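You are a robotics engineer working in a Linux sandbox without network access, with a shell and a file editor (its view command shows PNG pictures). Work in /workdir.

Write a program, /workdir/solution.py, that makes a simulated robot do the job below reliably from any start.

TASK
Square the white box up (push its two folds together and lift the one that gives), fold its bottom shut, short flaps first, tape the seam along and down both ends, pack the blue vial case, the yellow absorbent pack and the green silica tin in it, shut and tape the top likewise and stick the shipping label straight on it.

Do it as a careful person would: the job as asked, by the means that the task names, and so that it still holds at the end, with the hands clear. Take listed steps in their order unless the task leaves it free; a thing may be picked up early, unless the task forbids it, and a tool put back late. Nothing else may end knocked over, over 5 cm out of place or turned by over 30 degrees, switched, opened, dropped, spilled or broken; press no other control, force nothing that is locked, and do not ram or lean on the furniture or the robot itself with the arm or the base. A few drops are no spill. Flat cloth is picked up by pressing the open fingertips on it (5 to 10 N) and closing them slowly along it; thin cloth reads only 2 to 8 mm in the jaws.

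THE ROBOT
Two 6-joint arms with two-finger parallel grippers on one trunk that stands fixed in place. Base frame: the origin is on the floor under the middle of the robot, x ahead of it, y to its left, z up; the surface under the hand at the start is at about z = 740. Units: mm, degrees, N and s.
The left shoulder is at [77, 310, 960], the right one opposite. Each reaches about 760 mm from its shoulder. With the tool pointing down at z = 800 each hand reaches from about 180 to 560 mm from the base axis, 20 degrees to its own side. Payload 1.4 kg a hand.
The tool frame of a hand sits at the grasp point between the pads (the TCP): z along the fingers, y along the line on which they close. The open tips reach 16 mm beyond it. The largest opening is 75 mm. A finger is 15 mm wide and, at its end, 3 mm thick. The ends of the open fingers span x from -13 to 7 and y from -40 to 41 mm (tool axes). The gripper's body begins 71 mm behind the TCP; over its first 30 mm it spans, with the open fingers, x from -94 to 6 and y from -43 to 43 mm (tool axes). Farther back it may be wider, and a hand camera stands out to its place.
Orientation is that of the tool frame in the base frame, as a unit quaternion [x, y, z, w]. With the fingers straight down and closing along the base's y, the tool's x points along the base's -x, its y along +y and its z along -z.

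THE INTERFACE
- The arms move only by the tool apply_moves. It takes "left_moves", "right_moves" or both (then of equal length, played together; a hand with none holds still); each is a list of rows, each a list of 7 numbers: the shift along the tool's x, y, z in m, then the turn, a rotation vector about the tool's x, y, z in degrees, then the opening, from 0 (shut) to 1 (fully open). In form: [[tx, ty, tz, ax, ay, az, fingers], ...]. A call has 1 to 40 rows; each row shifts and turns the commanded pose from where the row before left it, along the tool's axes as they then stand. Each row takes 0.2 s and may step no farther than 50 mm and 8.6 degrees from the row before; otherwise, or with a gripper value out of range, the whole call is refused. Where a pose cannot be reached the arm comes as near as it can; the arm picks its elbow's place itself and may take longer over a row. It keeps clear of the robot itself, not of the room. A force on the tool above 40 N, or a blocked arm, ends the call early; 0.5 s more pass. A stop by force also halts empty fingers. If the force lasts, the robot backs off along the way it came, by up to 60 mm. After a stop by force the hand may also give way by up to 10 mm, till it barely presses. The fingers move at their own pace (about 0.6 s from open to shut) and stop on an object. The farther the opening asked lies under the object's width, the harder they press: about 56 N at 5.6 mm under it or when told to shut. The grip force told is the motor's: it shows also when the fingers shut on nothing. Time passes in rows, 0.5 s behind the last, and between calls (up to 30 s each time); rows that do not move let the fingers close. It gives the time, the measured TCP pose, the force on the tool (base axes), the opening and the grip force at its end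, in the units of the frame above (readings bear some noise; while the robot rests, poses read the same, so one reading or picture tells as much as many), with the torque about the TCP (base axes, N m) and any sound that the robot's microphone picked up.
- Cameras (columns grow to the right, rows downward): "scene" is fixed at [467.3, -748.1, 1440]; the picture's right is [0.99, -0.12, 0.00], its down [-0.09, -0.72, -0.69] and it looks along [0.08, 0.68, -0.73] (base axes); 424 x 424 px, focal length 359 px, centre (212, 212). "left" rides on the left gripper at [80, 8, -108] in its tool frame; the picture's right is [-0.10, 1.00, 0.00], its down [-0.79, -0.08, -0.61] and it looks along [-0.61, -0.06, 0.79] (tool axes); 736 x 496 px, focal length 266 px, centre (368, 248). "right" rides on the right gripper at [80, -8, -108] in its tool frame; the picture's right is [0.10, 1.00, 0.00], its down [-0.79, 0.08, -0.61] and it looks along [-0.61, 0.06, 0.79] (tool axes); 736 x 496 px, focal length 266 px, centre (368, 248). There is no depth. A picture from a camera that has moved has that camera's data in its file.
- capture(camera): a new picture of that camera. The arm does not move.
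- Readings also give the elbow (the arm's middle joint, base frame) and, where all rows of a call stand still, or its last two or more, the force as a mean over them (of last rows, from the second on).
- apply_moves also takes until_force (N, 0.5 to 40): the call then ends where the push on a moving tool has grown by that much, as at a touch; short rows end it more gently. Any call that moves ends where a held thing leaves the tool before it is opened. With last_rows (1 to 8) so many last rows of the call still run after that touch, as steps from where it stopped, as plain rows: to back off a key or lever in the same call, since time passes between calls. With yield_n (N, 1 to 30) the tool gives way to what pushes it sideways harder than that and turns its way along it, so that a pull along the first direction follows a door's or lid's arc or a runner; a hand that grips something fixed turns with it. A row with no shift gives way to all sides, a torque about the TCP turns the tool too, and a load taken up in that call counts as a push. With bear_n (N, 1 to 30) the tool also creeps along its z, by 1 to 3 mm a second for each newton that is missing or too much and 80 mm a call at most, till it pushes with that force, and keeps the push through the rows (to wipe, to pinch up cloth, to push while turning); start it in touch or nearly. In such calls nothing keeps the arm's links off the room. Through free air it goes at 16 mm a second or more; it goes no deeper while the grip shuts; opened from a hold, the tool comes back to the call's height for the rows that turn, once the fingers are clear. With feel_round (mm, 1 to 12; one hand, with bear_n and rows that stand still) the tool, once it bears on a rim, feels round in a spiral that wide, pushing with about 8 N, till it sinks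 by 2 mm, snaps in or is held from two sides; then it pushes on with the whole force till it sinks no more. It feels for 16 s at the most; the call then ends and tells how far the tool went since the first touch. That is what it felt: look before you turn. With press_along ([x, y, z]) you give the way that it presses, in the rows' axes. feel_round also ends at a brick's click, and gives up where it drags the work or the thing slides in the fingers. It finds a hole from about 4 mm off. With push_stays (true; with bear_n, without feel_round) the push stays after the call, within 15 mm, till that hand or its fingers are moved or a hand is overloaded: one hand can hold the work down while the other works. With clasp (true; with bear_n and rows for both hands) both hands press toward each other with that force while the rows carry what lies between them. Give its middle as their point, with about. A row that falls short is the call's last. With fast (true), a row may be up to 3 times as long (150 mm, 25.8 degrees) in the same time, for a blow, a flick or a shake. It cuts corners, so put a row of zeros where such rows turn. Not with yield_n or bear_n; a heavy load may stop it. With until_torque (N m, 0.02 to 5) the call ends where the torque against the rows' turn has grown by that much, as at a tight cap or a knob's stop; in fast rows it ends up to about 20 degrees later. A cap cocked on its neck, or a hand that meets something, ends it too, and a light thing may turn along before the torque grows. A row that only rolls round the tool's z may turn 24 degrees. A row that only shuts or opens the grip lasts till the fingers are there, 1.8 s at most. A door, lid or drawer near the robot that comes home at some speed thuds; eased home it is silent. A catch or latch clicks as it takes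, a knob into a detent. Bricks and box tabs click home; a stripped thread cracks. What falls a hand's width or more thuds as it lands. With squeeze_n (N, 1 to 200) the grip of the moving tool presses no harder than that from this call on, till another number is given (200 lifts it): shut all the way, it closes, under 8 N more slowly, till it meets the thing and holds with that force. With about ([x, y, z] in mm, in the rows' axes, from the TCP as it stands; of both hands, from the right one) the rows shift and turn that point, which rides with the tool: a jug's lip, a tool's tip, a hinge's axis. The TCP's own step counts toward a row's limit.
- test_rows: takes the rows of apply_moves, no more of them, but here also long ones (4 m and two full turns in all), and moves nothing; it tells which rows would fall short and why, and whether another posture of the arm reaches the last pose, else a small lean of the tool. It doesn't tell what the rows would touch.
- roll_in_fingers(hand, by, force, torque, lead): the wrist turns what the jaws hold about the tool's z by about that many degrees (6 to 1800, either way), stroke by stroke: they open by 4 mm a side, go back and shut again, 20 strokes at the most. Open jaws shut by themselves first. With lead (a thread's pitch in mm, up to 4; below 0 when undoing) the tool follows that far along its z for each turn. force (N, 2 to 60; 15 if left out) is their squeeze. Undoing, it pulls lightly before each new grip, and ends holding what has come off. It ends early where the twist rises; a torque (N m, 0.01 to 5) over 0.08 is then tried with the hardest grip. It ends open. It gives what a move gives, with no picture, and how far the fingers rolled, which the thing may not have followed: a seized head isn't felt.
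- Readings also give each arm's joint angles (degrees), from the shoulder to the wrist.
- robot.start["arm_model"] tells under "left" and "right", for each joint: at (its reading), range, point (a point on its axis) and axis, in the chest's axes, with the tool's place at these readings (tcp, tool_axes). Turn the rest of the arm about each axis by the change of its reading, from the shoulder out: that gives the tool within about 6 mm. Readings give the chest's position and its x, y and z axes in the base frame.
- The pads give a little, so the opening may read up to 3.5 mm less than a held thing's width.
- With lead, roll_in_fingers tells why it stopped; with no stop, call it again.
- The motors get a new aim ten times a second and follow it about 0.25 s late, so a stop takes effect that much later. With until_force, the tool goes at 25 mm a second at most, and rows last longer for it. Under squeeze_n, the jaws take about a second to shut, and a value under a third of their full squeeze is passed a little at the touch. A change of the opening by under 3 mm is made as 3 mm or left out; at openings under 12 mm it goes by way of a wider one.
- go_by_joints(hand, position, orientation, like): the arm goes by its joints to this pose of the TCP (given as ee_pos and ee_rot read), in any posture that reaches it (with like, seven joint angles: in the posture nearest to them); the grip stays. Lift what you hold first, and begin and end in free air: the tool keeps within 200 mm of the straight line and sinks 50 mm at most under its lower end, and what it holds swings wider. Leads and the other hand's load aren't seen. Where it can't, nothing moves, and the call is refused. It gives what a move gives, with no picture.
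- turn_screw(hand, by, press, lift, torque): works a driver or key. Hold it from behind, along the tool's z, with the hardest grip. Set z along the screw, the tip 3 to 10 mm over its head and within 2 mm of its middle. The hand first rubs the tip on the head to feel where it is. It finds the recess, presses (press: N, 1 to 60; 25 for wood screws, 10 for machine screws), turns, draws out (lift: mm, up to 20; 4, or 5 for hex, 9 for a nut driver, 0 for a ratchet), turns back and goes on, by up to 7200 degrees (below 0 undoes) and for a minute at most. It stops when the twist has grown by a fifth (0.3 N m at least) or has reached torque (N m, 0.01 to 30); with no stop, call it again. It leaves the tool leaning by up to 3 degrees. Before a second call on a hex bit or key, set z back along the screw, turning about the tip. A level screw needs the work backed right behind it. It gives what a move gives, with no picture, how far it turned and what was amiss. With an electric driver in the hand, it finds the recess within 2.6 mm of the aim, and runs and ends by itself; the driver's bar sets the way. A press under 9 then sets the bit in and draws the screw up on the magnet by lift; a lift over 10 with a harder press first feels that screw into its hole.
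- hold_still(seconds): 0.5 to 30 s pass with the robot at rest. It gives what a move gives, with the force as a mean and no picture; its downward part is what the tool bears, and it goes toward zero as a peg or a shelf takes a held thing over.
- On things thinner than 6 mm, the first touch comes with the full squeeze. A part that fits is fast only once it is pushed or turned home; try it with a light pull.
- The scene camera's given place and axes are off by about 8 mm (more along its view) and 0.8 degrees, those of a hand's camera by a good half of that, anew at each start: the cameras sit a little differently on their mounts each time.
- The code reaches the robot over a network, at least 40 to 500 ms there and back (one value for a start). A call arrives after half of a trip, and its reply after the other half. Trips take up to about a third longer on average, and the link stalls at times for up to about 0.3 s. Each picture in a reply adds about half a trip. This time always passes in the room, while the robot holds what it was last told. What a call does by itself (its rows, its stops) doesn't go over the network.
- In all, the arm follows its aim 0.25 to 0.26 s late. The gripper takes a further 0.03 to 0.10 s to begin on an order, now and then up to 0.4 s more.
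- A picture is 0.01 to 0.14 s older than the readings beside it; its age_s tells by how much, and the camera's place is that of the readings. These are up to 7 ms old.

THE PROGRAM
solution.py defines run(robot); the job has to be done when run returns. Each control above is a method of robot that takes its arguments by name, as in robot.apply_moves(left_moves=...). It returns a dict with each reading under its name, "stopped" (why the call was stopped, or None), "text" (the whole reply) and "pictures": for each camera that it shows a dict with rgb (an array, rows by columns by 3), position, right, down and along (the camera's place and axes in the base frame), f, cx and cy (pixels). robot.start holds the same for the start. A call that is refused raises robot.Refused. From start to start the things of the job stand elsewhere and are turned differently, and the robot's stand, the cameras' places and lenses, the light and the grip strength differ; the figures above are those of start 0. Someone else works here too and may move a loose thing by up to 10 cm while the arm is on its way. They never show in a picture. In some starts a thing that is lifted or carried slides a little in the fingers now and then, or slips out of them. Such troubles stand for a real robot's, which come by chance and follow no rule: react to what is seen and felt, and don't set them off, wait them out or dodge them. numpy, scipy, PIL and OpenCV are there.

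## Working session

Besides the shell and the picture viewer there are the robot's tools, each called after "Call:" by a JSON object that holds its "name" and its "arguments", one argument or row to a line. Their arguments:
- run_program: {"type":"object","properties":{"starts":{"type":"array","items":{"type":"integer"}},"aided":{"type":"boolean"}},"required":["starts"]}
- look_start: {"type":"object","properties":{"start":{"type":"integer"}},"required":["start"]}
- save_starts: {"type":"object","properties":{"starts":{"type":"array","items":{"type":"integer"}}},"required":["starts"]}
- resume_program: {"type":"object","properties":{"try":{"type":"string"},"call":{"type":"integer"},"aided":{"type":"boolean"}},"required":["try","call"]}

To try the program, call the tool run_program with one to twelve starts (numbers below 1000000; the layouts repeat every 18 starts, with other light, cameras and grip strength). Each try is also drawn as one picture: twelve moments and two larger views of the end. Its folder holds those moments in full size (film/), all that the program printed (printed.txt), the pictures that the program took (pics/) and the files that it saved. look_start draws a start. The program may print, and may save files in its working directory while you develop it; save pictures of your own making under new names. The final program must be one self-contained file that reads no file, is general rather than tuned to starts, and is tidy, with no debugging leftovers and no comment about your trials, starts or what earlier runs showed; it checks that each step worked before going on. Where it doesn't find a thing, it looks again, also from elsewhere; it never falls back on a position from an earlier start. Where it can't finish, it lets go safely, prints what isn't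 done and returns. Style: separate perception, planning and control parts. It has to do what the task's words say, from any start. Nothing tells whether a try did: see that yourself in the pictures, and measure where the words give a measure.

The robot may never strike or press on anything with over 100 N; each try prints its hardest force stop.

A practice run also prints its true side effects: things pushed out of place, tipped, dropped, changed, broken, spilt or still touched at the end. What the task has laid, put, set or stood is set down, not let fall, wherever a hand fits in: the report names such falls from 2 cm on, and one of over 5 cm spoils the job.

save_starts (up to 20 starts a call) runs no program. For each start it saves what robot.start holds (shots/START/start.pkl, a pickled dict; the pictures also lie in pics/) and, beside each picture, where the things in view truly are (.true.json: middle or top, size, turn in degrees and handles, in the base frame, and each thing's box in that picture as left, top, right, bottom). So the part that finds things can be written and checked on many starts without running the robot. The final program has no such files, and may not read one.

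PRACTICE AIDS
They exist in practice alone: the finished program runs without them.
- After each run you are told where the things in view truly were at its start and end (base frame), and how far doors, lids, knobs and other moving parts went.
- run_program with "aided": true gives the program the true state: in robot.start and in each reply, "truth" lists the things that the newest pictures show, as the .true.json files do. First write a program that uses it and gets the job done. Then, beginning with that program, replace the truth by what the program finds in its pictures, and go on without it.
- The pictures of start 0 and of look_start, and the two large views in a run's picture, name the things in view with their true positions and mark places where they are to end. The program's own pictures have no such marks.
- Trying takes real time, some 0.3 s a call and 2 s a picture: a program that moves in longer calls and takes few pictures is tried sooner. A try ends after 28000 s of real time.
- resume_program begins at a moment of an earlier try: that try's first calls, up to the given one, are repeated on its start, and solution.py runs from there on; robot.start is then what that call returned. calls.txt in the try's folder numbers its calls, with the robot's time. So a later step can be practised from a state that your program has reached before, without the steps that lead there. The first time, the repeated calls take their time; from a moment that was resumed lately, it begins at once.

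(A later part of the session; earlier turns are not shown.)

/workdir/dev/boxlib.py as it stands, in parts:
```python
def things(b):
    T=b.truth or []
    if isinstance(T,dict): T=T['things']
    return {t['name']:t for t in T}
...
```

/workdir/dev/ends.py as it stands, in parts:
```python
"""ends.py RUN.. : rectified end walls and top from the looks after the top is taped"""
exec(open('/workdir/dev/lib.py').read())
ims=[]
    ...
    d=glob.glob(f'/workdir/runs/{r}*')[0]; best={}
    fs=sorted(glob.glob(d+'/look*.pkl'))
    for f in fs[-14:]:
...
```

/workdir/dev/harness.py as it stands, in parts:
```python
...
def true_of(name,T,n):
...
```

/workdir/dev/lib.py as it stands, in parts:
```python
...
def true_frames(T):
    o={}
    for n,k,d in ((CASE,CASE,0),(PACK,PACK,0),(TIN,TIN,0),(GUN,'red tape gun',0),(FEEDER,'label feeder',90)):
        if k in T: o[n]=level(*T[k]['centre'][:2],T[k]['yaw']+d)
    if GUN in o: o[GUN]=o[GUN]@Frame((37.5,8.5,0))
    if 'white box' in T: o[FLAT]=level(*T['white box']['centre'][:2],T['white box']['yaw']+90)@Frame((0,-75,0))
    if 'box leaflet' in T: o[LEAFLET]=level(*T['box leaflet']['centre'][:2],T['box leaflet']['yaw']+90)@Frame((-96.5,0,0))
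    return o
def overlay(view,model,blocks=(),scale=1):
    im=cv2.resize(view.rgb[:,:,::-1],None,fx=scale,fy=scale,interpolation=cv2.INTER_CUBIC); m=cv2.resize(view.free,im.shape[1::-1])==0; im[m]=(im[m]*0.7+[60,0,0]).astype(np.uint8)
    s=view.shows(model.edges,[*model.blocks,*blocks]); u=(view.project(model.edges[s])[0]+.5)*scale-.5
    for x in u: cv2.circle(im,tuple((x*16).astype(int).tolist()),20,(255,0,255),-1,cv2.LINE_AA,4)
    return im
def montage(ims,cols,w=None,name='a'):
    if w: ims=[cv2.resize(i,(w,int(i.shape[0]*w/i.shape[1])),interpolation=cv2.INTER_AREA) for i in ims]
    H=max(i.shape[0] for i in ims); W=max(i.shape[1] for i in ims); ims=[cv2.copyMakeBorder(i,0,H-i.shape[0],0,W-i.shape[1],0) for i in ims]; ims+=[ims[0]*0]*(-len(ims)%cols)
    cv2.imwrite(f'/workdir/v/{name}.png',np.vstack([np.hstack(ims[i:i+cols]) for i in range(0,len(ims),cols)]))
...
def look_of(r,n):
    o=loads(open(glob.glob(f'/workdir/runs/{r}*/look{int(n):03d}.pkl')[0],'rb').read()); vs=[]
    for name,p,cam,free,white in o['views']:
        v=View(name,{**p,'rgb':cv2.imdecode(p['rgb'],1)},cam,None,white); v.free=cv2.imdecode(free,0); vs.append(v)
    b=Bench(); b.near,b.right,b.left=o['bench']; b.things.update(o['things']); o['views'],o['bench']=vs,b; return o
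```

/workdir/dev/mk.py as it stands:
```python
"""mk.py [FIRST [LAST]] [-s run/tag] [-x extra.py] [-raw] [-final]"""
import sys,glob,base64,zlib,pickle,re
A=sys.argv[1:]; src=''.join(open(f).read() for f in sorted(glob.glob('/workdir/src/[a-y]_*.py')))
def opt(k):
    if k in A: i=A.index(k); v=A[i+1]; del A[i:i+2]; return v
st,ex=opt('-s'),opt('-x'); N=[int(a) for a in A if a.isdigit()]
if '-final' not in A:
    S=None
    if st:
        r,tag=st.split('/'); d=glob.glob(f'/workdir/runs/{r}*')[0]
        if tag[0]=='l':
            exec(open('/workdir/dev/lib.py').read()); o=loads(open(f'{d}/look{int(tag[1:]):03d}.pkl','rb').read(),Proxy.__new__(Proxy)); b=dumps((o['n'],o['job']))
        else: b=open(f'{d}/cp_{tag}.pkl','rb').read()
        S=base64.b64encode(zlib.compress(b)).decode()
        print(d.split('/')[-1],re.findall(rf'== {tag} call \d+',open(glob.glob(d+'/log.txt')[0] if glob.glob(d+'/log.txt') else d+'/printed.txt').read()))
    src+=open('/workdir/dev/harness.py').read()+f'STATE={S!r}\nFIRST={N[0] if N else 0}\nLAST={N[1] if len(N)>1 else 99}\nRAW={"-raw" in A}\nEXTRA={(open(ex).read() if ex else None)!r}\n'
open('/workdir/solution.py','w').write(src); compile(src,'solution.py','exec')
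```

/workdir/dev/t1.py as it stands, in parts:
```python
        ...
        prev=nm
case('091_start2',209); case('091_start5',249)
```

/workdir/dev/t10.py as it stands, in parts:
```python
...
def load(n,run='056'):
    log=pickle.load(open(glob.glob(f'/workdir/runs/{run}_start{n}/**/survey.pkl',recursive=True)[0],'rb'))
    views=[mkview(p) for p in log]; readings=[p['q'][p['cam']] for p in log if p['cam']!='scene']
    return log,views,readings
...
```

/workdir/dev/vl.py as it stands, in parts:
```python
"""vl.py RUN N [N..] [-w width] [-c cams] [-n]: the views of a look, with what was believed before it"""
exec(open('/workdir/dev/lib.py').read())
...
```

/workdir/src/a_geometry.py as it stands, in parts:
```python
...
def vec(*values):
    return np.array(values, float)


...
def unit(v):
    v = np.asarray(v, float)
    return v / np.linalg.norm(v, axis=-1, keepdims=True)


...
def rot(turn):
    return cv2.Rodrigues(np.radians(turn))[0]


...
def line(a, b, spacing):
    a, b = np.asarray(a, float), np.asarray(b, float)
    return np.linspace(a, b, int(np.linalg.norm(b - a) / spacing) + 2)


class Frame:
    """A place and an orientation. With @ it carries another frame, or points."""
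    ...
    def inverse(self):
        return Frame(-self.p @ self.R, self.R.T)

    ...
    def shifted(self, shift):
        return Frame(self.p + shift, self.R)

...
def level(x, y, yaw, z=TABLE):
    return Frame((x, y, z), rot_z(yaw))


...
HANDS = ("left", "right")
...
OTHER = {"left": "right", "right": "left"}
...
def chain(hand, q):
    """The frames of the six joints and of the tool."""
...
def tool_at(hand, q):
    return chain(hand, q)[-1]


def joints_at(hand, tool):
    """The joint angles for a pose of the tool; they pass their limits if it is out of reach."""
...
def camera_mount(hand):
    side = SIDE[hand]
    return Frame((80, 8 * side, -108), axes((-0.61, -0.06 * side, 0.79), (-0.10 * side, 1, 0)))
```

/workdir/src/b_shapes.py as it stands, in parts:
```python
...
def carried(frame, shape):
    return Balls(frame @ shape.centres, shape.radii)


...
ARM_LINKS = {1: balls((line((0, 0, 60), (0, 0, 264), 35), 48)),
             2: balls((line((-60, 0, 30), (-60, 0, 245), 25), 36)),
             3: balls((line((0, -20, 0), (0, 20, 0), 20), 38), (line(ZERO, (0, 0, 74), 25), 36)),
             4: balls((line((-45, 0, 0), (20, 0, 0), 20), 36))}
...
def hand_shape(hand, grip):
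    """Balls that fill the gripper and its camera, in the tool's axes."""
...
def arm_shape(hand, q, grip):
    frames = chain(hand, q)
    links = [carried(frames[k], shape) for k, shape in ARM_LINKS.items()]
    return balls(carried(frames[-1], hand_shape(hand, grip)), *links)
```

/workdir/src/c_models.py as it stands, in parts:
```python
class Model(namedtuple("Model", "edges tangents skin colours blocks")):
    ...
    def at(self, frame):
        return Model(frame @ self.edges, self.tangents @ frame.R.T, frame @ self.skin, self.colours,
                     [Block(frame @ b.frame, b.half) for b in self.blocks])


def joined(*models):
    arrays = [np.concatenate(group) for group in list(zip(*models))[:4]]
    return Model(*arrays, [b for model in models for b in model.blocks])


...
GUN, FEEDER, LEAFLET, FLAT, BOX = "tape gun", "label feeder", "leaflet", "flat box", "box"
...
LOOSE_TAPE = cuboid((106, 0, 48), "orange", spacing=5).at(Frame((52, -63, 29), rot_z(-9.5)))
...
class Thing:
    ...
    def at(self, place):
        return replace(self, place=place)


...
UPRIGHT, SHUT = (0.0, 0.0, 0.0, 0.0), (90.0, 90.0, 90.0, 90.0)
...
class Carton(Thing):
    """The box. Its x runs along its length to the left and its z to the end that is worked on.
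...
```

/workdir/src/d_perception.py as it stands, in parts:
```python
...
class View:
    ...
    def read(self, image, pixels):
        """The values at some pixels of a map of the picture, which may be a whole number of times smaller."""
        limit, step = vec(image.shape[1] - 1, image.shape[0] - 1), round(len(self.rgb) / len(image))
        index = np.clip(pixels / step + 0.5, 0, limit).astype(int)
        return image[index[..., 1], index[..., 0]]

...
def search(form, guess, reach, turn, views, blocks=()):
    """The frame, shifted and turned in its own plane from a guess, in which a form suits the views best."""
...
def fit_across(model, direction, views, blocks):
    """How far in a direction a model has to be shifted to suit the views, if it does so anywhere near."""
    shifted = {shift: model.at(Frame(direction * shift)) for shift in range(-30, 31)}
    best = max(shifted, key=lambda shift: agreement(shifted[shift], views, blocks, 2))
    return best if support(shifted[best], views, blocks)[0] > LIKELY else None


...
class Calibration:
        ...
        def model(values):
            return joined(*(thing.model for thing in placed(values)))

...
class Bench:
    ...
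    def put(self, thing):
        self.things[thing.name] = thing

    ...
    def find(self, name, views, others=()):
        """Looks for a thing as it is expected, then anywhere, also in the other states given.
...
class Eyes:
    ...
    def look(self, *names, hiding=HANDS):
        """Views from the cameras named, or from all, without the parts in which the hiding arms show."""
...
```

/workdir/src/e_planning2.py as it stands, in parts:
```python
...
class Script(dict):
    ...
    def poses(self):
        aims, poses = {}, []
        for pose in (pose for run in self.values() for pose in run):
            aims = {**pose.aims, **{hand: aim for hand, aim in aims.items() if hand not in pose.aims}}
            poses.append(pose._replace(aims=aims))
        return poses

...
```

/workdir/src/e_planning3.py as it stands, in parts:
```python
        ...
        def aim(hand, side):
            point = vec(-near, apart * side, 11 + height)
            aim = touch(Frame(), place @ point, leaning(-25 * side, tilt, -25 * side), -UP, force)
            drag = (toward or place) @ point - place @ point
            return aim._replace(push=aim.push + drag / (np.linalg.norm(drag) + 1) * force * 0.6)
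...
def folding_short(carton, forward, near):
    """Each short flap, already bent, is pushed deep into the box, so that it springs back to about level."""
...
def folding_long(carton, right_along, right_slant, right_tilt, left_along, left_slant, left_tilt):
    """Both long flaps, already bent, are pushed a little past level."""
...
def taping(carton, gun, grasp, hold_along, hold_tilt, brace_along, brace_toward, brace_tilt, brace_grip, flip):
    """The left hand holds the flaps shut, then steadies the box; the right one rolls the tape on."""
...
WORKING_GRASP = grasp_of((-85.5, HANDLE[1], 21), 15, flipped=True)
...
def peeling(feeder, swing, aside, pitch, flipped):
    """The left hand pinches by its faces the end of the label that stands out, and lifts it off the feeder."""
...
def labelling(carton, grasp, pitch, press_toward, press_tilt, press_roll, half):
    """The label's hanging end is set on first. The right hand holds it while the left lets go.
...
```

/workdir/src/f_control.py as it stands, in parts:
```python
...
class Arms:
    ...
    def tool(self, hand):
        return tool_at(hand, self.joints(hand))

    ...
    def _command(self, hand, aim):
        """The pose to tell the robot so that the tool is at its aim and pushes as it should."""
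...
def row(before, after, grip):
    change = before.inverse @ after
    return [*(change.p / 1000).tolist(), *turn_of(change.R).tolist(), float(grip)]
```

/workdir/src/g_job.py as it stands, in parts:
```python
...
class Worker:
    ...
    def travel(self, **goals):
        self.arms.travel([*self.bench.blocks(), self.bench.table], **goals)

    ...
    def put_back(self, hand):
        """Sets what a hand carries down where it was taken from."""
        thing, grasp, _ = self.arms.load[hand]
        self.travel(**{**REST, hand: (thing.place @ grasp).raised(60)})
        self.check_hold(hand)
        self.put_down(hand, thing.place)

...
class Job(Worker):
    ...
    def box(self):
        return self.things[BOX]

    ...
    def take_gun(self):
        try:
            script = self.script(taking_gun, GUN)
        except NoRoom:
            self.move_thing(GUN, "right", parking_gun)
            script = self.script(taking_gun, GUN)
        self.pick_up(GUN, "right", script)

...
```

View /workdir/v/a.png

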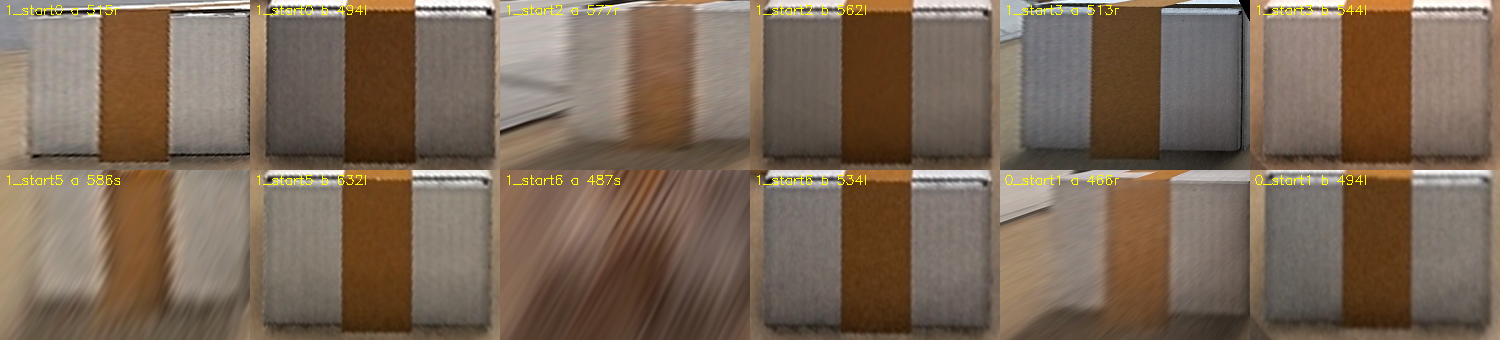

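```bash
cd /workdir; cat > dev/t2.py <<'E'
exec(open('/workdir/dev/lib.py').read())
import re
ims=[]
for r in sys.argv[1:]:
  d=glob.glob(f'/workdir/runs/{r}*')[0]; fs=sorted(glob.glob(d+'/look*.pkl')); ns=[int(f[-7:-4]) for f in fs]
  for a,b in zip(ns,ns[1:]):
    if b!=a+1: continue
    o=look_of(r,a); o2=look_of(r,b); j=o['job']
    if not j.arms.load['right'] or o['views'][0].name!='left': continue
    gun,grasp,_=j.arms.load['right']; view=o['views']; B=o['bench']; b0=B.things[BOX]
    B.find(BOX,view); bl=B.things[BOX]; B.put(b0); B.find(BOX,view+o2['views']); box=B.things[BOX]
    held=j.arms.aim['right'].tool@grasp.inverse; off=fit_across(LOOSE_TAPE.at(held),held.R[:,2],view,box.model.blocks)
    T=o2['truth']; t=true_of(BOX,T,b); x,y,yaw=map(float,re.match(r'\((.*?)\)',t)[1].split(',')); tb=level(x,y,yaw)
    g=T['red tape gun']; gb=held@vec(-37.5,-8.5,29+off); tg=tb.inverse@vec(*g['centre']); eg=box.place.inverse@gb
    end=lambda c:(c.place.inverse@(box.place@vec(-115,0,0)))[1]
    print(r,a,'off',off,'gun rel true',tg,'believed',eg,'lat err %.1f'%(tg[1]-eg[1]),'yaw err %.1f'%(box.place.yaw-yaw),'box-left only %.1f prior %.1f'%(end(bl),end(b0)),'lean %.0f'%box.lean)
    if r=='091_start5' and a<300: ims.append(overlay(view[0],joined(LOOSE_TAPE.at(held.shifted(held.R[:,2]*off)),gun.at(held.shifted(held.R[:,2]*off)).model,box.model)))
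print(g)
montage(ims,2)
E
OMP_NUM_THREADS=1 python dev/t2.py 091_start5 091_start0 091_start2 091_start3 091_start6 091_start9 090_start1
```

```text
091_start5 248 off 30 gun rel true [-258.7  -33.9  265. ] believed [-260.7   27.8  270. ] lat err -61.7 yaw err 2.1 box-left only -0.1 prior 2.4 lean 2
091_start5 282 off -14 gun rel true [-255.4   -8.6  261. ] believed [-261.2   -9.1  270. ] lat err 0.6 yaw err 2.3 box-left only 0.6 prior -3.6 lean 1
091_start5 559 off -1 gun rel true [-259.3    5.9  192. ] believed [-262.6    0.1  197. ] lat err 5.8 yaw err 0.1 box-left only -2.6 prior -1.6 lean 0
091_start0 220 off -4 gun rel true [-260.4  -11.7  262. ] believed [-263.8  -12.4  270. ] lat err 0.7 yaw err -0.7 box-left only -0.2 prior 5.1 lean 0
091_start0 473 off -3 gun rel true [-256.4    6.9  193. ] believed [-264.5   -4.9  197. ] lat err 11.8 yaw err -3.3 box-left only 0.3 prior 1.0 lean 0
091_start2 208 off -9 gun rel true [-262.4   -7.7  267. ] believed [-261.4  -13.6  270. ] lat err 5.8 yaw err -0.5 box-left only -0.3 prior 2.9 lean -0
091_start2 236 off 3 gun rel true [-259.9   -3.3  260. ] believed [-259.8   -2.4  270. ] lat err -0.9 yaw err -0.5 box-left only 8.7 prior 3.7 lean 0
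091_start2 535 off -1 gun rel true [-262.8    8.5  187. ] believed [-261.6   -2.2  197. ] lat err 10.7 yaw err -2.8 box-left only 0.0 prior 1.3 lean 0
091_start3 205 off 1 gun rel true [-258.2   -5.8  260. ] believed [-263.7    1.2  270. ] lat err -7.0 yaw err 0.6 box-left only 2.4 prior -0.7 lean 1
091_start3 471 off 4 gun rel true [-264.    11.7  183. ] believed [-263.3    4.2  197. ] lat err 7.5 yaw err -2.6 box-left only -2.9 prior -0.8 lean 0
091_start6 221 off 0 gun rel true [-260.7    1.9  265. ] believed [-262.     9.3  270. ] lat err -7.4 yaw err 0.7 box-left only -8.8 prior -5.9 lean 3
091_start6 460 off -5 gun rel true [-261.8    3.7  188. ] believed [-261.2   -4.7  197. ] lat err 8.4 yaw err -1.5 box-left only -0.7 prior 0.5 lean 0
091_start9 268 off -8 gun rel true [-261.9   -2.2  257. ] believed [-260.3  -10.5  270. ] lat err 8.3 yaw err -0.3 box-left only 0.6 prior 2.0 lean 1
090_start1 186 off 0 gun rel true [-262.5   -3.   267. ] believed [-262.8   -3.9  270. ] lat err 0.8 yaw err 0.3 box-left only 1.0 prior 2.4 lean -0
090_start1 424 off -2 gun rel true [-263.    4.  193.] believed [-263.3    1.8  197. ] lat err 2.1 yaw err -0.1 box-left only -2.9 prior -2.1 lean 0
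{'name': 'red tape gun', 'centre': [666.0, -360.0, 933.0], 'size': [307.0, 125.0, 58.0], 'yaw': 127.0, 'tilt': 90, 'foot_top_z': [767.0, 1099.0], 'handles': [[675.0, -374.0, 1027.0]], 'n': 425}
```

View /workdir/v/a.png

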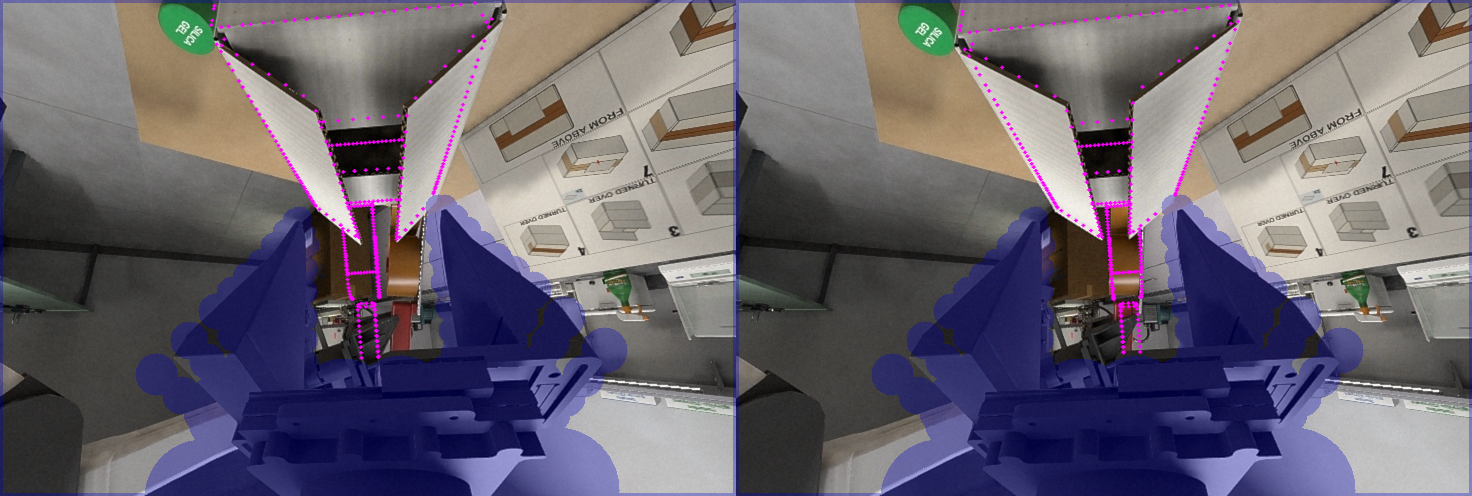

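```bash
cd /workdir; cat > dev/x1.py <<'E'
import re
j=JOB; A=j.arms; robot=R_
def own_looks():
    for h in HANDS: j.eyes.look(h,hiding=[h])
    print('looks',R_.n)
own_looks()
gun,grasp,_=A.load['right']; rng=np.random.default_rng(1); out=[]
for k in range(70):
    vals=dict(hold_along=68,hold_tilt=32,brace_along=rng.uniform(10,62),brace_toward=rng.uniform(112,150),brace_tilt=rng.uniform(55,76),brace_grip=1.0,flip=rng.choice([0,0,180]))
    box=replace(j.box,place=level(rng.uniform(485,520),rng.uniform(-170,-110),rng.uniform(124,136)),tip=0.0,bottom_shut=bool(k%2))
    s=taping(box,gun,grasp=grasp,**vals)
    try:
        L=joints_at('left',A._command('left',s['brace'][-1].aims['left'])); F=[joints_at('right',A._command('right',p.aims['right'])) for p in s['finish'][:6]]
    except Trouble: continue
    l0,r0=(joints_at(h,A.told[h]) for h in HANDS)
    far=F[4]+(F[4]-F[2])*1.2
    ql=[l0+(L-l0)*t for t in (.33,.66,1)]+[L]*37
    qr=[r0]*3+[(r0+F[0])/2,F[0],F[1]]+[F[1]+(F[2]-F[1])*t for t in np.linspace(0,1,9)[1:]]+[F[2]+(far-F[2])*t for t in np.linspace(0,1,27)[1:]]
    T={h:[A.told[h]]+[tool_at(h,q) for q in qs] for h,qs in zip(HANDS,(ql,qr))}
    try: o=robot.robot.test_rows(left_moves=[row(a,b,1.0) for a,b in zip(T['left'],T['left'][1:])],right_moves=[row(a,b,0.0) for a,b in zip(T['right'],T['right'][1:])])
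    except Exception as e: print('refused',str(e)[:150]); continue
    out.append((ql,qr,{a:b for a,b in o.items() if a not in('pictures','truth')}))
    if k<2: print(o['text'][:200]); print(o['text'][200:420])
pickle.dump(out,open('rows.pkl','wb')); print(len(out))
for k in range(3):
    j.put_back('right'); j.take_gun(); gun,grasp,_=A.load['right']
    j.travel(**taping(j.box,gun,grasp=grasp)["ready"][0].aims); own_looks()
j.put_back('right')
E
python dev/mk.py 99 99 -s 091_start5/l248 -x dev/x1.py
```

```text
091_start5 []
```

Call:
{"name": "resume_program", "arguments": {
  "try": "091_start5",
  "call": 248,
  "aided": true
}}

```text
start 5: the program ran to its end; ended at 672 s after 75 calls; force stops 0; side effects: none; picture: runs/092_start5/film.png
truly, at the start (base frame, mm): blue vial case middle [534.0, 458.0, 759.0], turned 82.0 degrees; white box inside top [396.0, 45.0, 818.0], turned -107.0 degrees; yellow absorbent pack middle [338.0, 268.0, 755.0], turned 180.0 degrees; green silica tin middle [335.0, -242.0, 758.0], turned -113.0 degrees; shipping label middle [591.0, 262.0, 815.0], turned -60.0 degrees; white box back bottom flap middle [310.0, -86.0, 751.0], turned to 0.0 degrees (shut 90.0, open 0.0); white box right bottom flap middle [304.0, -120.0, 744.0], turned to -0.0 degrees (shut 90.0, open 0.0); white box front bottom flap middle [353.0, 58.0, 742.0], turned to 0.0 degrees (shut 90.0, open 0.0); white box back wall middle [395.0, -111.0, 751.0], turned to 178.0 degrees (shut 90.0, open 0.0); white box left bottom flap middle [367.0, 90.0, 748.0], turned to 0.0 degrees (shut 90.0, open 0.0); white box left wall middle [448.0, 66.0, 748.0], turned to 2.0 degrees (shut 90.0, open 0.0); white box back top flap middle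 [480.0, -137.0, 751.0], turned to 0.0 degrees (shut 90.0, open 0.0); white box right top flap middle [467.0, -169.0, 744.0], turned to -0.0 degrees (shut 90.0, open 0.0); white box front top flap middle [523.0, 7.0, 742.0], turned to 0.0 degrees (shut 90.0, open 0.0); white box left top flap middle [530.0, 42.0, 748.0], turned to 0.0 degrees (shut 90.0, open 0.0); label feeder middle [614.0, 275.0, 777.0], turned -60.0 degrees
truly, at the end (base frame, mm): white box middle [430.0, -204.0, 866.0], turned -51.0 degrees; blue vial case middle [534.0, 458.0, 759.0], turned 82.0 degrees; white box inside top [490.0, -156.0, 911.0], turned -51.0 degrees; yellow absorbent pack middle [338.0, 268.0, 755.0], turned 180.0 degrees; green silica tin middle [335.0, -242.0, 758.0], turned -113.0 degrees; shipping label middle [591.0, 262.0, 815.0], turned -60.0 degrees; red tape gun middle [549.0, -465.0, 769.0], turned 70.0 degrees; white box right wall middle [561.0, -244.0, 866.0], turned to 88.2 degrees (shut 90.0, open 0.0); white box right top flap middle [561.0, -245.0, 782.0], turned to -0.0 degrees (shut 90.0, open 0.0); white box right bottom flap middle [538.0, -214.0, 914.0], turned to 88.2 degrees (shut 90.0, open 0.0); white box left wall middle [421.0, -70.0, 866.0], turned to 88.2 degrees (shut 90.0, open 0.0); white box left bottom flap middle [444.0, -100.0, 914.0], turned to 88.2 degrees (shut 90.0, open 0.0); white box front top flap middle [430.0, -204.0, 778.0], turned to 0.2 degrees (shut 90.0, open 0.0); white box front bottom flap middle [452.0, -186.0, 943.0], turned to 46.3 degrees (shut 90.0, open 0.0); white box left top flap middle [421.0, -70.0, 782.0], turned to 0.0 degrees (shut 90.0, open 0.0); white box back bottom flap middle [531.0, -129.0,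 943.0], turned to 47.7 degrees (shut 90.0, open 0.0)
truly, parts that move: white box back bottom flap turns from 90 (shut) to 0 (open) degrees: 0 at the start, 0 to 90.4 on the way, 47.7 at the end; white box right bottom flap turns from 90 (shut) to 0 (open) degrees: -0 at the start, -1.4 to 133.8 on the way, 88.2 at the end; white box front bottom flap turns from 90 (shut) to 0 (open) degrees: 0 at the start, 0 to 90.4 on the way, 46.3 at the end; white box back wall turns from 90 (shut) to 0 (open) degrees: 178 at the start, 65.9 to 178 on the way, 91.8 at the end; white box left bottom flap turns from 90 (shut) to 0 (open) degrees: 0 at the start, -0.6 to 150.9 on the way, 88.2 at the end; white box left wall turns from 90 (shut) to 0 (open) degrees: 2 at the start, 2 to 114.1 on the way, 88.2 at the end; white box back top flap turns from 90 (shut) to 0 (open) degrees: 0 at the start, 0 to 10.9 on the way, 0.9 at the end; white box right top flap turns from 90 (shut) to 0 (open) degrees: -0 at the start, -0 to -0 on the way, -0 at the end
looks 250
right hand would fall short: row 11, 12, 13, 14, 15, 16, 17, 18, 19, 20, 21, 22, 23, 24, 25, 26, 27, 28, 29, 30, 31, 32, 33, 34, 35, 36, 37, 38, 39, 40 (row 11: the arm would meet the other arm; short
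 by 11.0 mm and 2.0 degrees; another posture of the arm reaches the last pose)
28
 taking_gun  w0.0 0s  
  [258] pe gun (524,-407,61) T (522,-416,60) z769 1s
looks 265
 taking_gun  w0.0 0s  
  [273] pe gun (525,-404,62) T (524,-411,61) z769 1s
looks 280
 taking_gun  w0.0 0s  
  [288] pe gun (523,-401,63) T (523,-409,61) z769 1s
  [293] heard None stopped stopped in row 6 (right hand): the held thing left the tool; the commanded pose is now the measured one
ERR Trouble('a move was stopped: stopped in row 6 (right hand): the held thing left the tool; the commanded pose is now the measured one') ['<module>:27', 'travel:2173', 'travel:2054', 'move:2024']
== err call 295 t=672
```

```bash
cd /workdir; cat > dev/t3.py <<'E'
exec(open('/workdir/dev/lib.py').read())
import re
D=pickle.load(open('/workdir/runs/092_start5/rows.pkl','rb'))
def parts(h,q,g):
    fr=chain(h,q); P={'hand':carried(fr[-1],hand_shape(h,g))}; P.update({f'L{k}':carried(fr[k],s) for k,s in ARM_LINKS.items()}); return P
def pair(ql,qr,f=1.7):
    A,B=parts('left',ql,1.0),parts('right',qr,0.0)
    return sorted(((cdist(a.centres,b.centres)-f*(a.radii[:,None]+b.radii)).min(),k,m) for k,a in A.items() for m,b in B.items())
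for ql,qr,o in D:
    t=o['text']; m=re.search(r'right hand would fall short: row (\d+).*?\(row \d+: (.*?);',t); l='left hand would' in t
    if not m: g=[pair(a,b)[0] for a,b in zip(ql,qr)]; print('pass',l,'min %.0f %s %s'%min(g)); continue
    k=int(m[1])-1; a,b=pair(ql[k-1],qr[k-1]),pair(ql[k],qr[k])
    print(k,l,m[2][-14:],'ok %.0f fail'%a[0][0],' '.join('%.0f %s-%s'%x for x in b[:3]),'| real',' '.join('%.0f %s-%s'%x for x in pair(ql[k],qr[k],1)[:2]))
ims=[]
for a in (249,264,279):
    for n in (a,a+1):
        o=look_of('092',n); v=o['views'][0]; v.nearest=40; gun,grasp,_=o['load']['right']; held=o['tools']['right']@grasp.inverse
        ims.append(overlay(v,joined(gun.at(held).model,LOOSE_TAPE.at(held))))
montage(ims[:4],2,640)
E
OMP_NUM_THREADS=1 python dev/t3.py
```

```text
10 False  the other arm ok 22 fail 14 L1-hand 17 L2-hand 45 L3-hand | real 43 L2-hand 53 L1-hand
15 False  the other arm ok -2 fail -3 L1-hand 27 L2-hand 50 L1-L4 | real 34 L1-hand 52 L2-hand
10 False  the other arm ok 9 fail 4 L2-hand 18 L3-hand 18 L1-hand | real 30 L2-hand 44 L3-hand
pass False min -20 L3 hand
15 False  the other arm ok -7 fail -7 L2-hand -2 L1-hand 15 L3-hand | real 18 L2-hand 37 L1-hand
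10 False  the other arm ok 18 fail 18 L1-hand 18 L2-hand 55 L3-hand | real 43 L2-hand 56 L1-hand
pass False min -12 L3 hand
pass False min -21 L3 hand
pass False min -14 L1 hand
11 False  the other arm ok -6 fail -9 L2-hand 6 L1-hand 8 L3-hand | real 16 L2-hand 35 L3-hand
pass False min 13 L1 hand
9 False  the other arm ok 19 fail 10 L1-hand 28 L2-hand 55 L3-hand | real 48 L1-hand 53 L2-hand
11 False  the other arm ok 8 fail 2 L1-hand 11 L2-hand 40 L3-hand | real 36 L2-hand 40 L1-hand
pass False min -41 L1 hand
17 False  the other arm ok 18 fail 16 L1-hand 16 L2-hand 67 L1-L4 | real 41 L2-hand 54 L1-hand
19 False  the other arm ok 2 fail 0 L1-hand 3 L2-hand 19 L1-L4 | real 29 L2-hand 38 L1-hand
20 False  the other arm ok -15 fail -16 L2-hand -6 L1-hand -5 L3-hand | real 9 L2-hand 22 L3-hand
20 False  the other arm ok -2 fail -2 L2-hand 6 L1-hand 26 L3-hand | real 24 L2-hand 41 L1-hand
12 False  the other arm ok -26 fail -26 L2-hand -16 L3-hand 9 L1-hand | real -1 L2-hand 11 L3-hand
pass False min -20 L3 hand
23 False  the other arm ok -23 fail -23 L2-hand -10 L3-hand -2 L1-hand | real 2 L2-hand 17 L3-hand
pass False min 11 L1 hand
10 False  the other arm ok -7 fail -8 L2-hand 18 L3-hand 25 L1-hand | real 18 L2-hand 45 L3-hand
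pass False min -28 L3 hand
12 False  the other arm ok -5 fail -10 L1-hand 13 L2-hand 30 L1-L4 | real 29 L1-hand 39 L2-hand
21 False  the other arm ok -0 fail -2 L1-hand 14 L2-hand 43 L3-hand | real 35 L1-hand 39 L2-hand
16 False  the other arm ok -8 fail -11 L1-hand -0 L2-hand 17 L3-hand | real 25 L2-hand 28 L1-hand
pass False min -7 L1 hand
```

View /workdir/v/a.png

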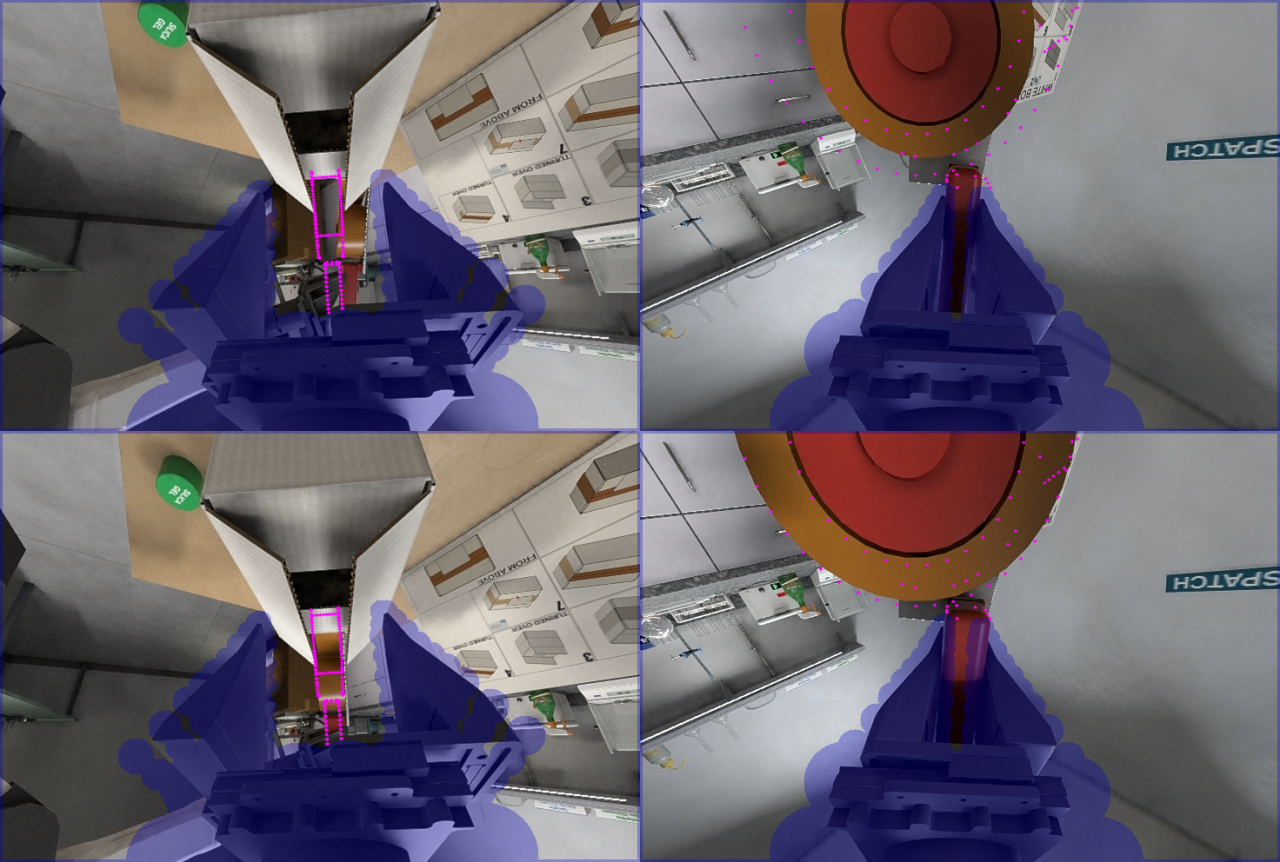

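```bash
cd /workdir; cat > dev/t4.py <<'E'
exec(open('/workdir/dev/lib.py').read())
import re
D=pickle.load(open('/workdir/runs/092_start5/rows.pkl','rb'))
def segs(h,q):
    f=chain(h,q); P=[f[1].p,f[2].p,f[3].p,f[4].p,f[6]@vec(0,0,-80),f[6].p]
    return [line(a,b,8) for a,b in zip(P,P[1:])]+[np.array([f[6]@camera_mount(h).p]),np.array([f[6]@vec(-44,0,-90)])]
N='up fore w1 w2 fin cam palm'.split()
def tab(ql,qr): return np.array([[cdist(a,b).min() for b in segs('right',qr)] for a in segs('left',ql)])
F=[];OK=[]
for ql,qr,o in D:
    m=re.search(r'right hand would fall short: row (\d+)',o['text']); k=int(m[1])-1 if m else 40
    OK+=[tab(ql[i],qr[i]) for i in range(2,k)]
    if m: F.append((tab(ql[k-1],qr[k-1]),tab(ql[k],qr[k])))
OK=np.array(OK); mn=OK.min(0); print(mn.round())
for a,b in F:
    d=b-mn; idx=np.dstack(np.unravel_index(np.argsort(d.ravel()),d.shape))[0][:3]
    print(' '.join(f'{N[i]}-{N[j]} {a[i,j]:.0f}>{b[i,j]:.0f}({d[i,j]:.0f})' for i,j in idx))
E
OMP_NUM_THREADS=1 python dev/t4.py
```

```text
[[357. 190. 123. 123. 126. 221. 108.]
 [357. 211. 153. 116.  53. 186.  95.]
 [436. 297. 237. 150.  71. 197. 162.]
 [446. 341. 281. 187. 112. 213. 210.]
 [434. 369. 325. 232. 177. 226. 266.]
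 [428. 339. 282. 186. 128. 188. 220.]
 [421. 351. 301. 206. 148. 202. 240.]]
cam-fore 351>352(13) cam-cam 199>203(15) fin-cam 248>249(23)
up-fin 151>148(22) up-cam 252>249(29) up-palm 142>139(30)
fore-cam 218>215(29) w1-cam 230>229(32) fore-fin 92>88(35)
fore-fin 65>64(11) fore-cam 199>198(12) w2-cam 227>227(14)
fin-fin 204>206(29) palm-cam 234>237(34) palm-fin 178>183(35)
fore-cam 205>203(17) fore-fin 74>70(17) fore-w2 137>134(18)
cam-fore 344>344(5) cam-cam 196>197(10) cam-w1 300>303(21)
fore-cam 224>221(35) fore-fin 92>89(36) fore-w2 155>152(36)
up-fin 143>139(13) up-cam 241>239(18) cam-fore 375>376(37)
fore-w2 139>138(22) fore-palm 119>118(23) fore-fin 77>76(23)
fore-w2 125>123(8) fore-fin 64>62(9) fore-cam 197>196(10)
fore-fin 73>72(19) fore-cam 207>206(20) fore-w2 141>140(25)
fore-cam 188>186(-0) fore-fin 56>53(-0) w1-cam 197>198(1)
fore-fin 53>52(-1) fore-w2 116>116(-0) w1-fore 297>297(0)
fore-fin 71>69(16) fore-cam 205>203(17) fin-cam 244>245(19)
fore-w2 144>143(27) fore-palm 126>123(28) fore-w1 185>181(29)
palm-fore 376>377(26) fin-fore 396>396(28) fore-w2 145>145(29)
palm-fore 359>359(8) fin-fore 381>380(11) fin-fin 188>189(12)
```

```bash
cd /workdir; cat > dev/t4.py <<'E'
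exec(open('/workdir/dev/lib.py').read())
import re
D=pickle.load(open('/workdir/runs/092_start5/rows.pkl','rb'))
F=[];OK=[]
for ql,qr,o in D:
    m=re.search(r'right hand would fall short: row (\d+)',o['text']); k=int(m[1])-1 if m else 40
    OK+=[(ql[i],qr[i]) for i in range(2,k) if i>k-3 or i%2==0]
    if m: F.append((ql[k],qr[k]))
A={1:vec(*product(range(-60,61,20),range(-40,41,20),range(100,330,15))),2:vec(*product(range(-100,41,20),range(-40,41,20),range(-45,260,15)))}
B=vec(*product(range(-90,101,15),(-30,0,30),range(-170,41,15)))
for k,a in A.items():
    def tab(ql,qr): return cdist(chain('left',ql)[k]@a,tool_at('right',qr)@B).astype(np.float32)
    mn=np.full((len(a),len(B)),1e9,np.float32)
    for p in OK: mn=np.minimum(mn,tab(*p))
    d=np.array([tab(*p)-mn for p in F]); cost=np.clip(d+3,0,20).sum(0)
    for t in np.argsort(cost.ravel())[:3]:
        i,j=np.unravel_index(t,cost.shape); print(k,a[i],B[j],mn[i,j].round(),d[:,i,j].round().astype(int))
E
OMP_NUM_THREADS=1 python dev/t4.py
```

```text
1 [-20.  40. 310.] [-45.   0. -80.] 173.0 [ 9 -2 19  3  5 -2 13  8  0  9 -3 11 -6  3  3  0  3 -3]
1 [ 20.   0. 310.] [ 15.   0. -95.] 178.0 [10 -2 16  2  4 -4 13  9  2 10 -1 11 -7  5  1  1  3 -2]
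1 [-40. -20. 310.] [ -60.    0. -110.] 133.0 [ 2 -1 17  6  2 -6  6  7 -1 16 -2 16 -8 10  3  0  5 -1]
2 [-20. -40.  45.] [-30.  30. -65.] 87.0 [ 1  0  7 -1 -2 -7  2  0  0 14  1  6 -1  9 -2 -1  3 -1]
2 [-20. -20.  60.] [-15.  30. -50.] 101.0 [ 3  2  8 -1 -1 -7  6  2 -1 11  1  4 -4  6 -6  1  4 -1]
2 [-40. -40.  75.] [  0.   0. -50.] 98.0 [ 6  2 10 -1  1 -1 10  2  0  5  0 -2  2 -1 -1  2  1  1]
```

```bash
cd /workdir; sed -n '/^def shifting/,/^bending_short/p' src/e_planning3.py | sed -n '14,135p'; cat > dev/x1.py <<'E'
import re
A=JOB.arms; rng=np.random.default_rng(2); out=[]
gun=Thing(GUN,level(500,-400,60))
def sample():
    u=rng.random()
    if u<0.55:
        box=Carton(BOX,level(rng.uniform(470,530),rng.uniform(-190,-90),rng.uniform(120,140)),bottom_shut=bool(rng.integers(2)))
        s=taping(box,gun,grasp=WORKING_GRASP,brace_along=rng.uniform(-30,62),brace_toward=rng.uniform(100,150),brace_tilt=rng.uniform(40,76),flip=rng.choice([0,0,180])); P=s.poses; p=P[rng.integers(18,len(P))] if u<0.45 else P[rng.integers(3,18)]
    else:
        box=Carton(BOX,level(rng.uniform(390,480),rng.uniform(-120,120),rng.uniform(70,125)),bottom_shut=bool(rng.integers(2)))
        s=[folding_short(box),folding_short(box),folding_long(box),labelling(replace(box,flaps=SHUT,bottom_shut=True),grasp=peeling(Thing(FEEDER,level(600,280,0))).grasp)][rng.integers(4)]; P=s.poses[:16]; p=P[rng.integers(len(P))]
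    return {h:Frame(a.tool.p+rng.normal(0,18,3),a.tool.R@rot(rng.normal(0,9,3))) for h,a in p.aims.items()}
tries=0
while len(out)<900:
    T=sample(); q={h:joints_at(h,T[h]) for h in HANDS}
    if min(map(joint_margin,q.values()))<3: continue
    mv=HANDS[rng.integers(2)]; st=OTHER[mv]; S={h:arm_shape(h,q[h],0.5) for h in HANDS}
    d=cdist(S[mv].centres,S[st].centres)-S[mv].radii[:,None]-S[st].radii; i,j=np.unravel_index(d.argmin(),d.shape)
    if d.min()>130: continue
    dirn=unit(unit(S[st].centres[j]-S[mv].centres[i])+rng.normal(0,.2,3))
    way=[joints_at(mv,T[mv].shifted(dirn*t)) for t in np.linspace(d.min()-100,d.min()+25,32)]
    if min(map(joint_margin,way))<2: continue
    q0={h:joints_at(h,A.told[h]) for h in HANDS}
    Q={st:[q0[st]+(q[st]-q0[st])*t for t in (.25,.5,.75,1)]+[q[st]]*36, mv:[q0[mv]]*4+[q0[mv]+(way[0]-q0[mv])*t for t in (.25,.5,.75,1)]+way}
    F={h:[A.told[h]]+[tool_at(h,x) for x in Q[h]] for h in HANDS}; g={h:float(rng.integers(2)) for h in HANDS}
    try: o=R_.robot.test_rows(**{h+'_moves':[row(a,b,g[h]) for a,b in zip(F[h],F[h][1:])] for h in HANDS})
    except Exception as e: continue
    out.append((Q,mv,g,o['text']))
pickle.dump(out,open('rows.pkl','wb')); print(len(out))
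E
python dev/mk.py 99 99 -x dev/x1.py
```

```text
    script = Script()
    script.add("ready", carton.solid, **hold(carton.place, 28, raised=10))
    script.add("take", carton.solid, **hold(carton.place, 0))
    for place in (carton.place, *way(carton.place, goal, bow)):
        script.add("shift", carton.at(place).solid, **hold(place, 0, 8))
    for gap in (0, 25):
        script.add("leave", carton.at(goal).solid, **hold(goal, gap, raised=gap / 3))
    return script


SLACK, UPPER_LAYER = 8.0, 10.2


def lying(angle):
    """The place of the box in that of the flat box, when its short walls have come up by an angle."""
    return level(0, 75 - HALF_WIDTH * cos(angle), 90, 0)


@recipe(station=((450, 500, 560), (-260, -100, 100), (-25, 0, 25)),
        left_toward=(-115, -90, -50), left_tilt=(20, 28, 36), right_lean=(15, 18, 26), right_forward=(5, 14, 30))
def opening(box, height, left_toward, left_tilt, right_lean, right_forward):
    """One open finger of the right hand pushes its fold toward the other and carries it up by friction.

    It takes the walls well past square, so that they spring back to about square. The fold gives
    only if that finger is on the upper layer alone and the left hand's on the lower one.
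    """
    start = 0 if box.name == FLAT else 90 - box.lean
    floor = (box.place @ lying(start).inverse if start else box.place) @ Frame(Y * SLACK)

    def raised_to(angle):
        return Carton(BOX, floor @ lying(angle), tip=90, lean=90 - angle)

    def stop(force=0, down=6, back=0, raised=0):
        point = (0, 185 + back, raised + 6 * sin(left_tilt))
        return touch(floor, point, leaning(left_toward, left_tilt), -Y, force, down=down)

    def finger(angle, gap, z, push=ZERO):
        R, tip = axes((tan(right_forward), tan(right_lean), -1), (-1, 0.15, 0)), vec(6, -FULL_OPENING / 2, 16)
        point = vec(0, -35 - 150 * cos(angle) - gap, 150 * sin(angle) + z)
        return Aim(floor @ placing(tip, point, R), 1.0, floor.R @ push, tip)

    def fold(angle, force, raised=0):
        return finger(angle, 0, 3.5 + raised, vec(0, cos(angle), -sin(angle)) * force)

    script, away = Script(), SLACK + 14
    script.add("ready", box.model, left=stop(0, 0, 0, 35), right=finger(start, away, 40))
    script.add("sound", box.model, left=stop(0, 0), right=finger(start, away, min(height, 1)))
    script.add("sound", left=stop(), right=finger(start, away, min(height, 1), -4 * UP))
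    for gap, force in ((12, 0), (-6, 0), (0, 10 * (start < 15))):
        script.add("take", left=stop(force), right=finger(start, gap, height, Y * force))
    for angle, force in ((9, 12), (9, 28), (16, 22), (28, 14), (45, 9), (60, 8), (75, 8), (90, 8)):
        if angle > start:
            script.add("lift" if angle < 50 else "raise", left=stop(force * cos(angle)), right=fold(angle, force))
    script.add("clear", raised_to(90).model, left=stop(0, 0, 8, 0))
    script.add("clear", raised_to(90).model, left=stop(0, 0, 20, 40))
    script.add("rest", raised_to(135).model, left=REST["left"])
    for angle, force, raised in ((105, 7, 0), (120, 6, 0), (132, 5, 0), (141, 5, 0), (128, 4, 0), (112, 2, 0),
                                 (96, 0, 0), (84, 0, 12), (84, 0, 40)):
        script.add("over", right=fold(angle, force, raised))
    script.result = raised_to(85)
    return script.then(standing_up(script.result, y=np.clip(script.result.place.p[1], -100, 60)))


@recipe(station=((470, 510, 570), (-170, -20, 130), (65, 90, 115)),
        x=(380, 402, 470), y=(-170, -10, 130), yaw=(62, 90, 118), pitch=(7, 15, 22), last=(14, 19, 27),
        lift=(25, 45, 70), up=(-8, 6, 25), deep=(17, 23, 34))
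def standing_up(carton, x, y, yaw, pitch, last, lift, up, deep):
    """Both hands pinch the short flaps that face the robot and turn that end up.

    The wrists cannot turn all the way, so the flaps swing in a light grip for the last part.
    """
    grasp = axes((0, sin(pitch), -cos(pitch)), Y)

    def pinch(box, grip, back=0, raised=0, turn=0):
        return both(lambda hand, side: Aim(box.frame.raised(raised) @ Frame(
            (side * HALF_LENGTH - up * sin(box.lean), -up * cos(box.lean), SHORT_HINGE + FLAP - deep + back), rot_x(turn) @ grasp), grip))

    def tipped(tip):
        box = replace(carton, lean=0.0, tip=tip)
        shift = HALF_WIDTH * (1 - cos(tip)) + box.depth * sin(tip)
        return box.at(level(x, y, yaw) @ Frame(Y * shift))

    script = Script()
    script.add("ready", carton.solid, **pinch(carton, 0.6, 68, 15))
    script.add("take", carton.solid, **pinch(carton, 0.6, 55))
    script.add("take", carton.without(*SHORT_FLAPS), False, **pinch(carton, 0.6))
    for share in np.linspace(0, 1, 7):
        box = replace(carton, lean=0.0, tip=90 + (last - 90) * share,
                      place=carton.place.toward(tipped(last).place, share))
        height = lift + (18 - lift) * share
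        script.add("turn", box.at(box.place.raised(height)).solid, **pinch(box, 0, raised=height))
    script.add("rest", **pinch(tipped(last), 0, raised=1))
    for tip in np.linspace(last, 0, 3)[1:]:
        script.add("swing", tipped(tip).solid, **pinch(tipped(tip), 0, raised=-1, turn=tip - last))
    script.add("leave", tipped(0).solid, **pinch(tipped(0), 0.5, 68, turn=-last - 15))
    script.result = tipped(0)
    return script.then(folding_short(tipped(0)))


FOLDING_STATION = ((380, 425, 470), (-170, -10, 130), (62, 90, 118))
TAPING_STATION = ((440, 502, 550), (-220, -150, 0), (120, 132, 148))
TAPE_END = 54.0
# A flap that has been folded by some angle springs back to about this share of it.
KEPT = 0.42
# The way along each flap's hinge to the robot, for a short flap, or to the left, for a long one.
TOWARD = (-1, 1, 1, -1)


def bending(carton, hand, flap, angle, along, pitch, deep, flipped):
    """A hand pinches a flap and turns it about its hinge. Pushed instead, the light box would slide or shear."""
    toward = TOWARD[flap]
    pointing = vec(-toward * sin(pitch), 0, -cos(pitch))
    grasp = Frame((toward * along, 0, FLAP - deep), axes(pointing, (1 - 2 * flipped) * toward * np.cross(pointing, Y)))
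    script, start, end = Script(), carton.flaps[flap], KEPT * angle

    def add(name, angle, grip, back=0, **other):
        box = carton.folded(angle, flap)
        script.add(name, box.model if back else box.without(flap), False,
                   **{hand: Aim((box.hinge(flap, angle) @ grasp).backed(back), grip)}, **other)

    add("ready", start, 0.6, 70, **{OTHER[hand]: REST[OTHER[hand]]})
    add("take", start, 0.6)
```

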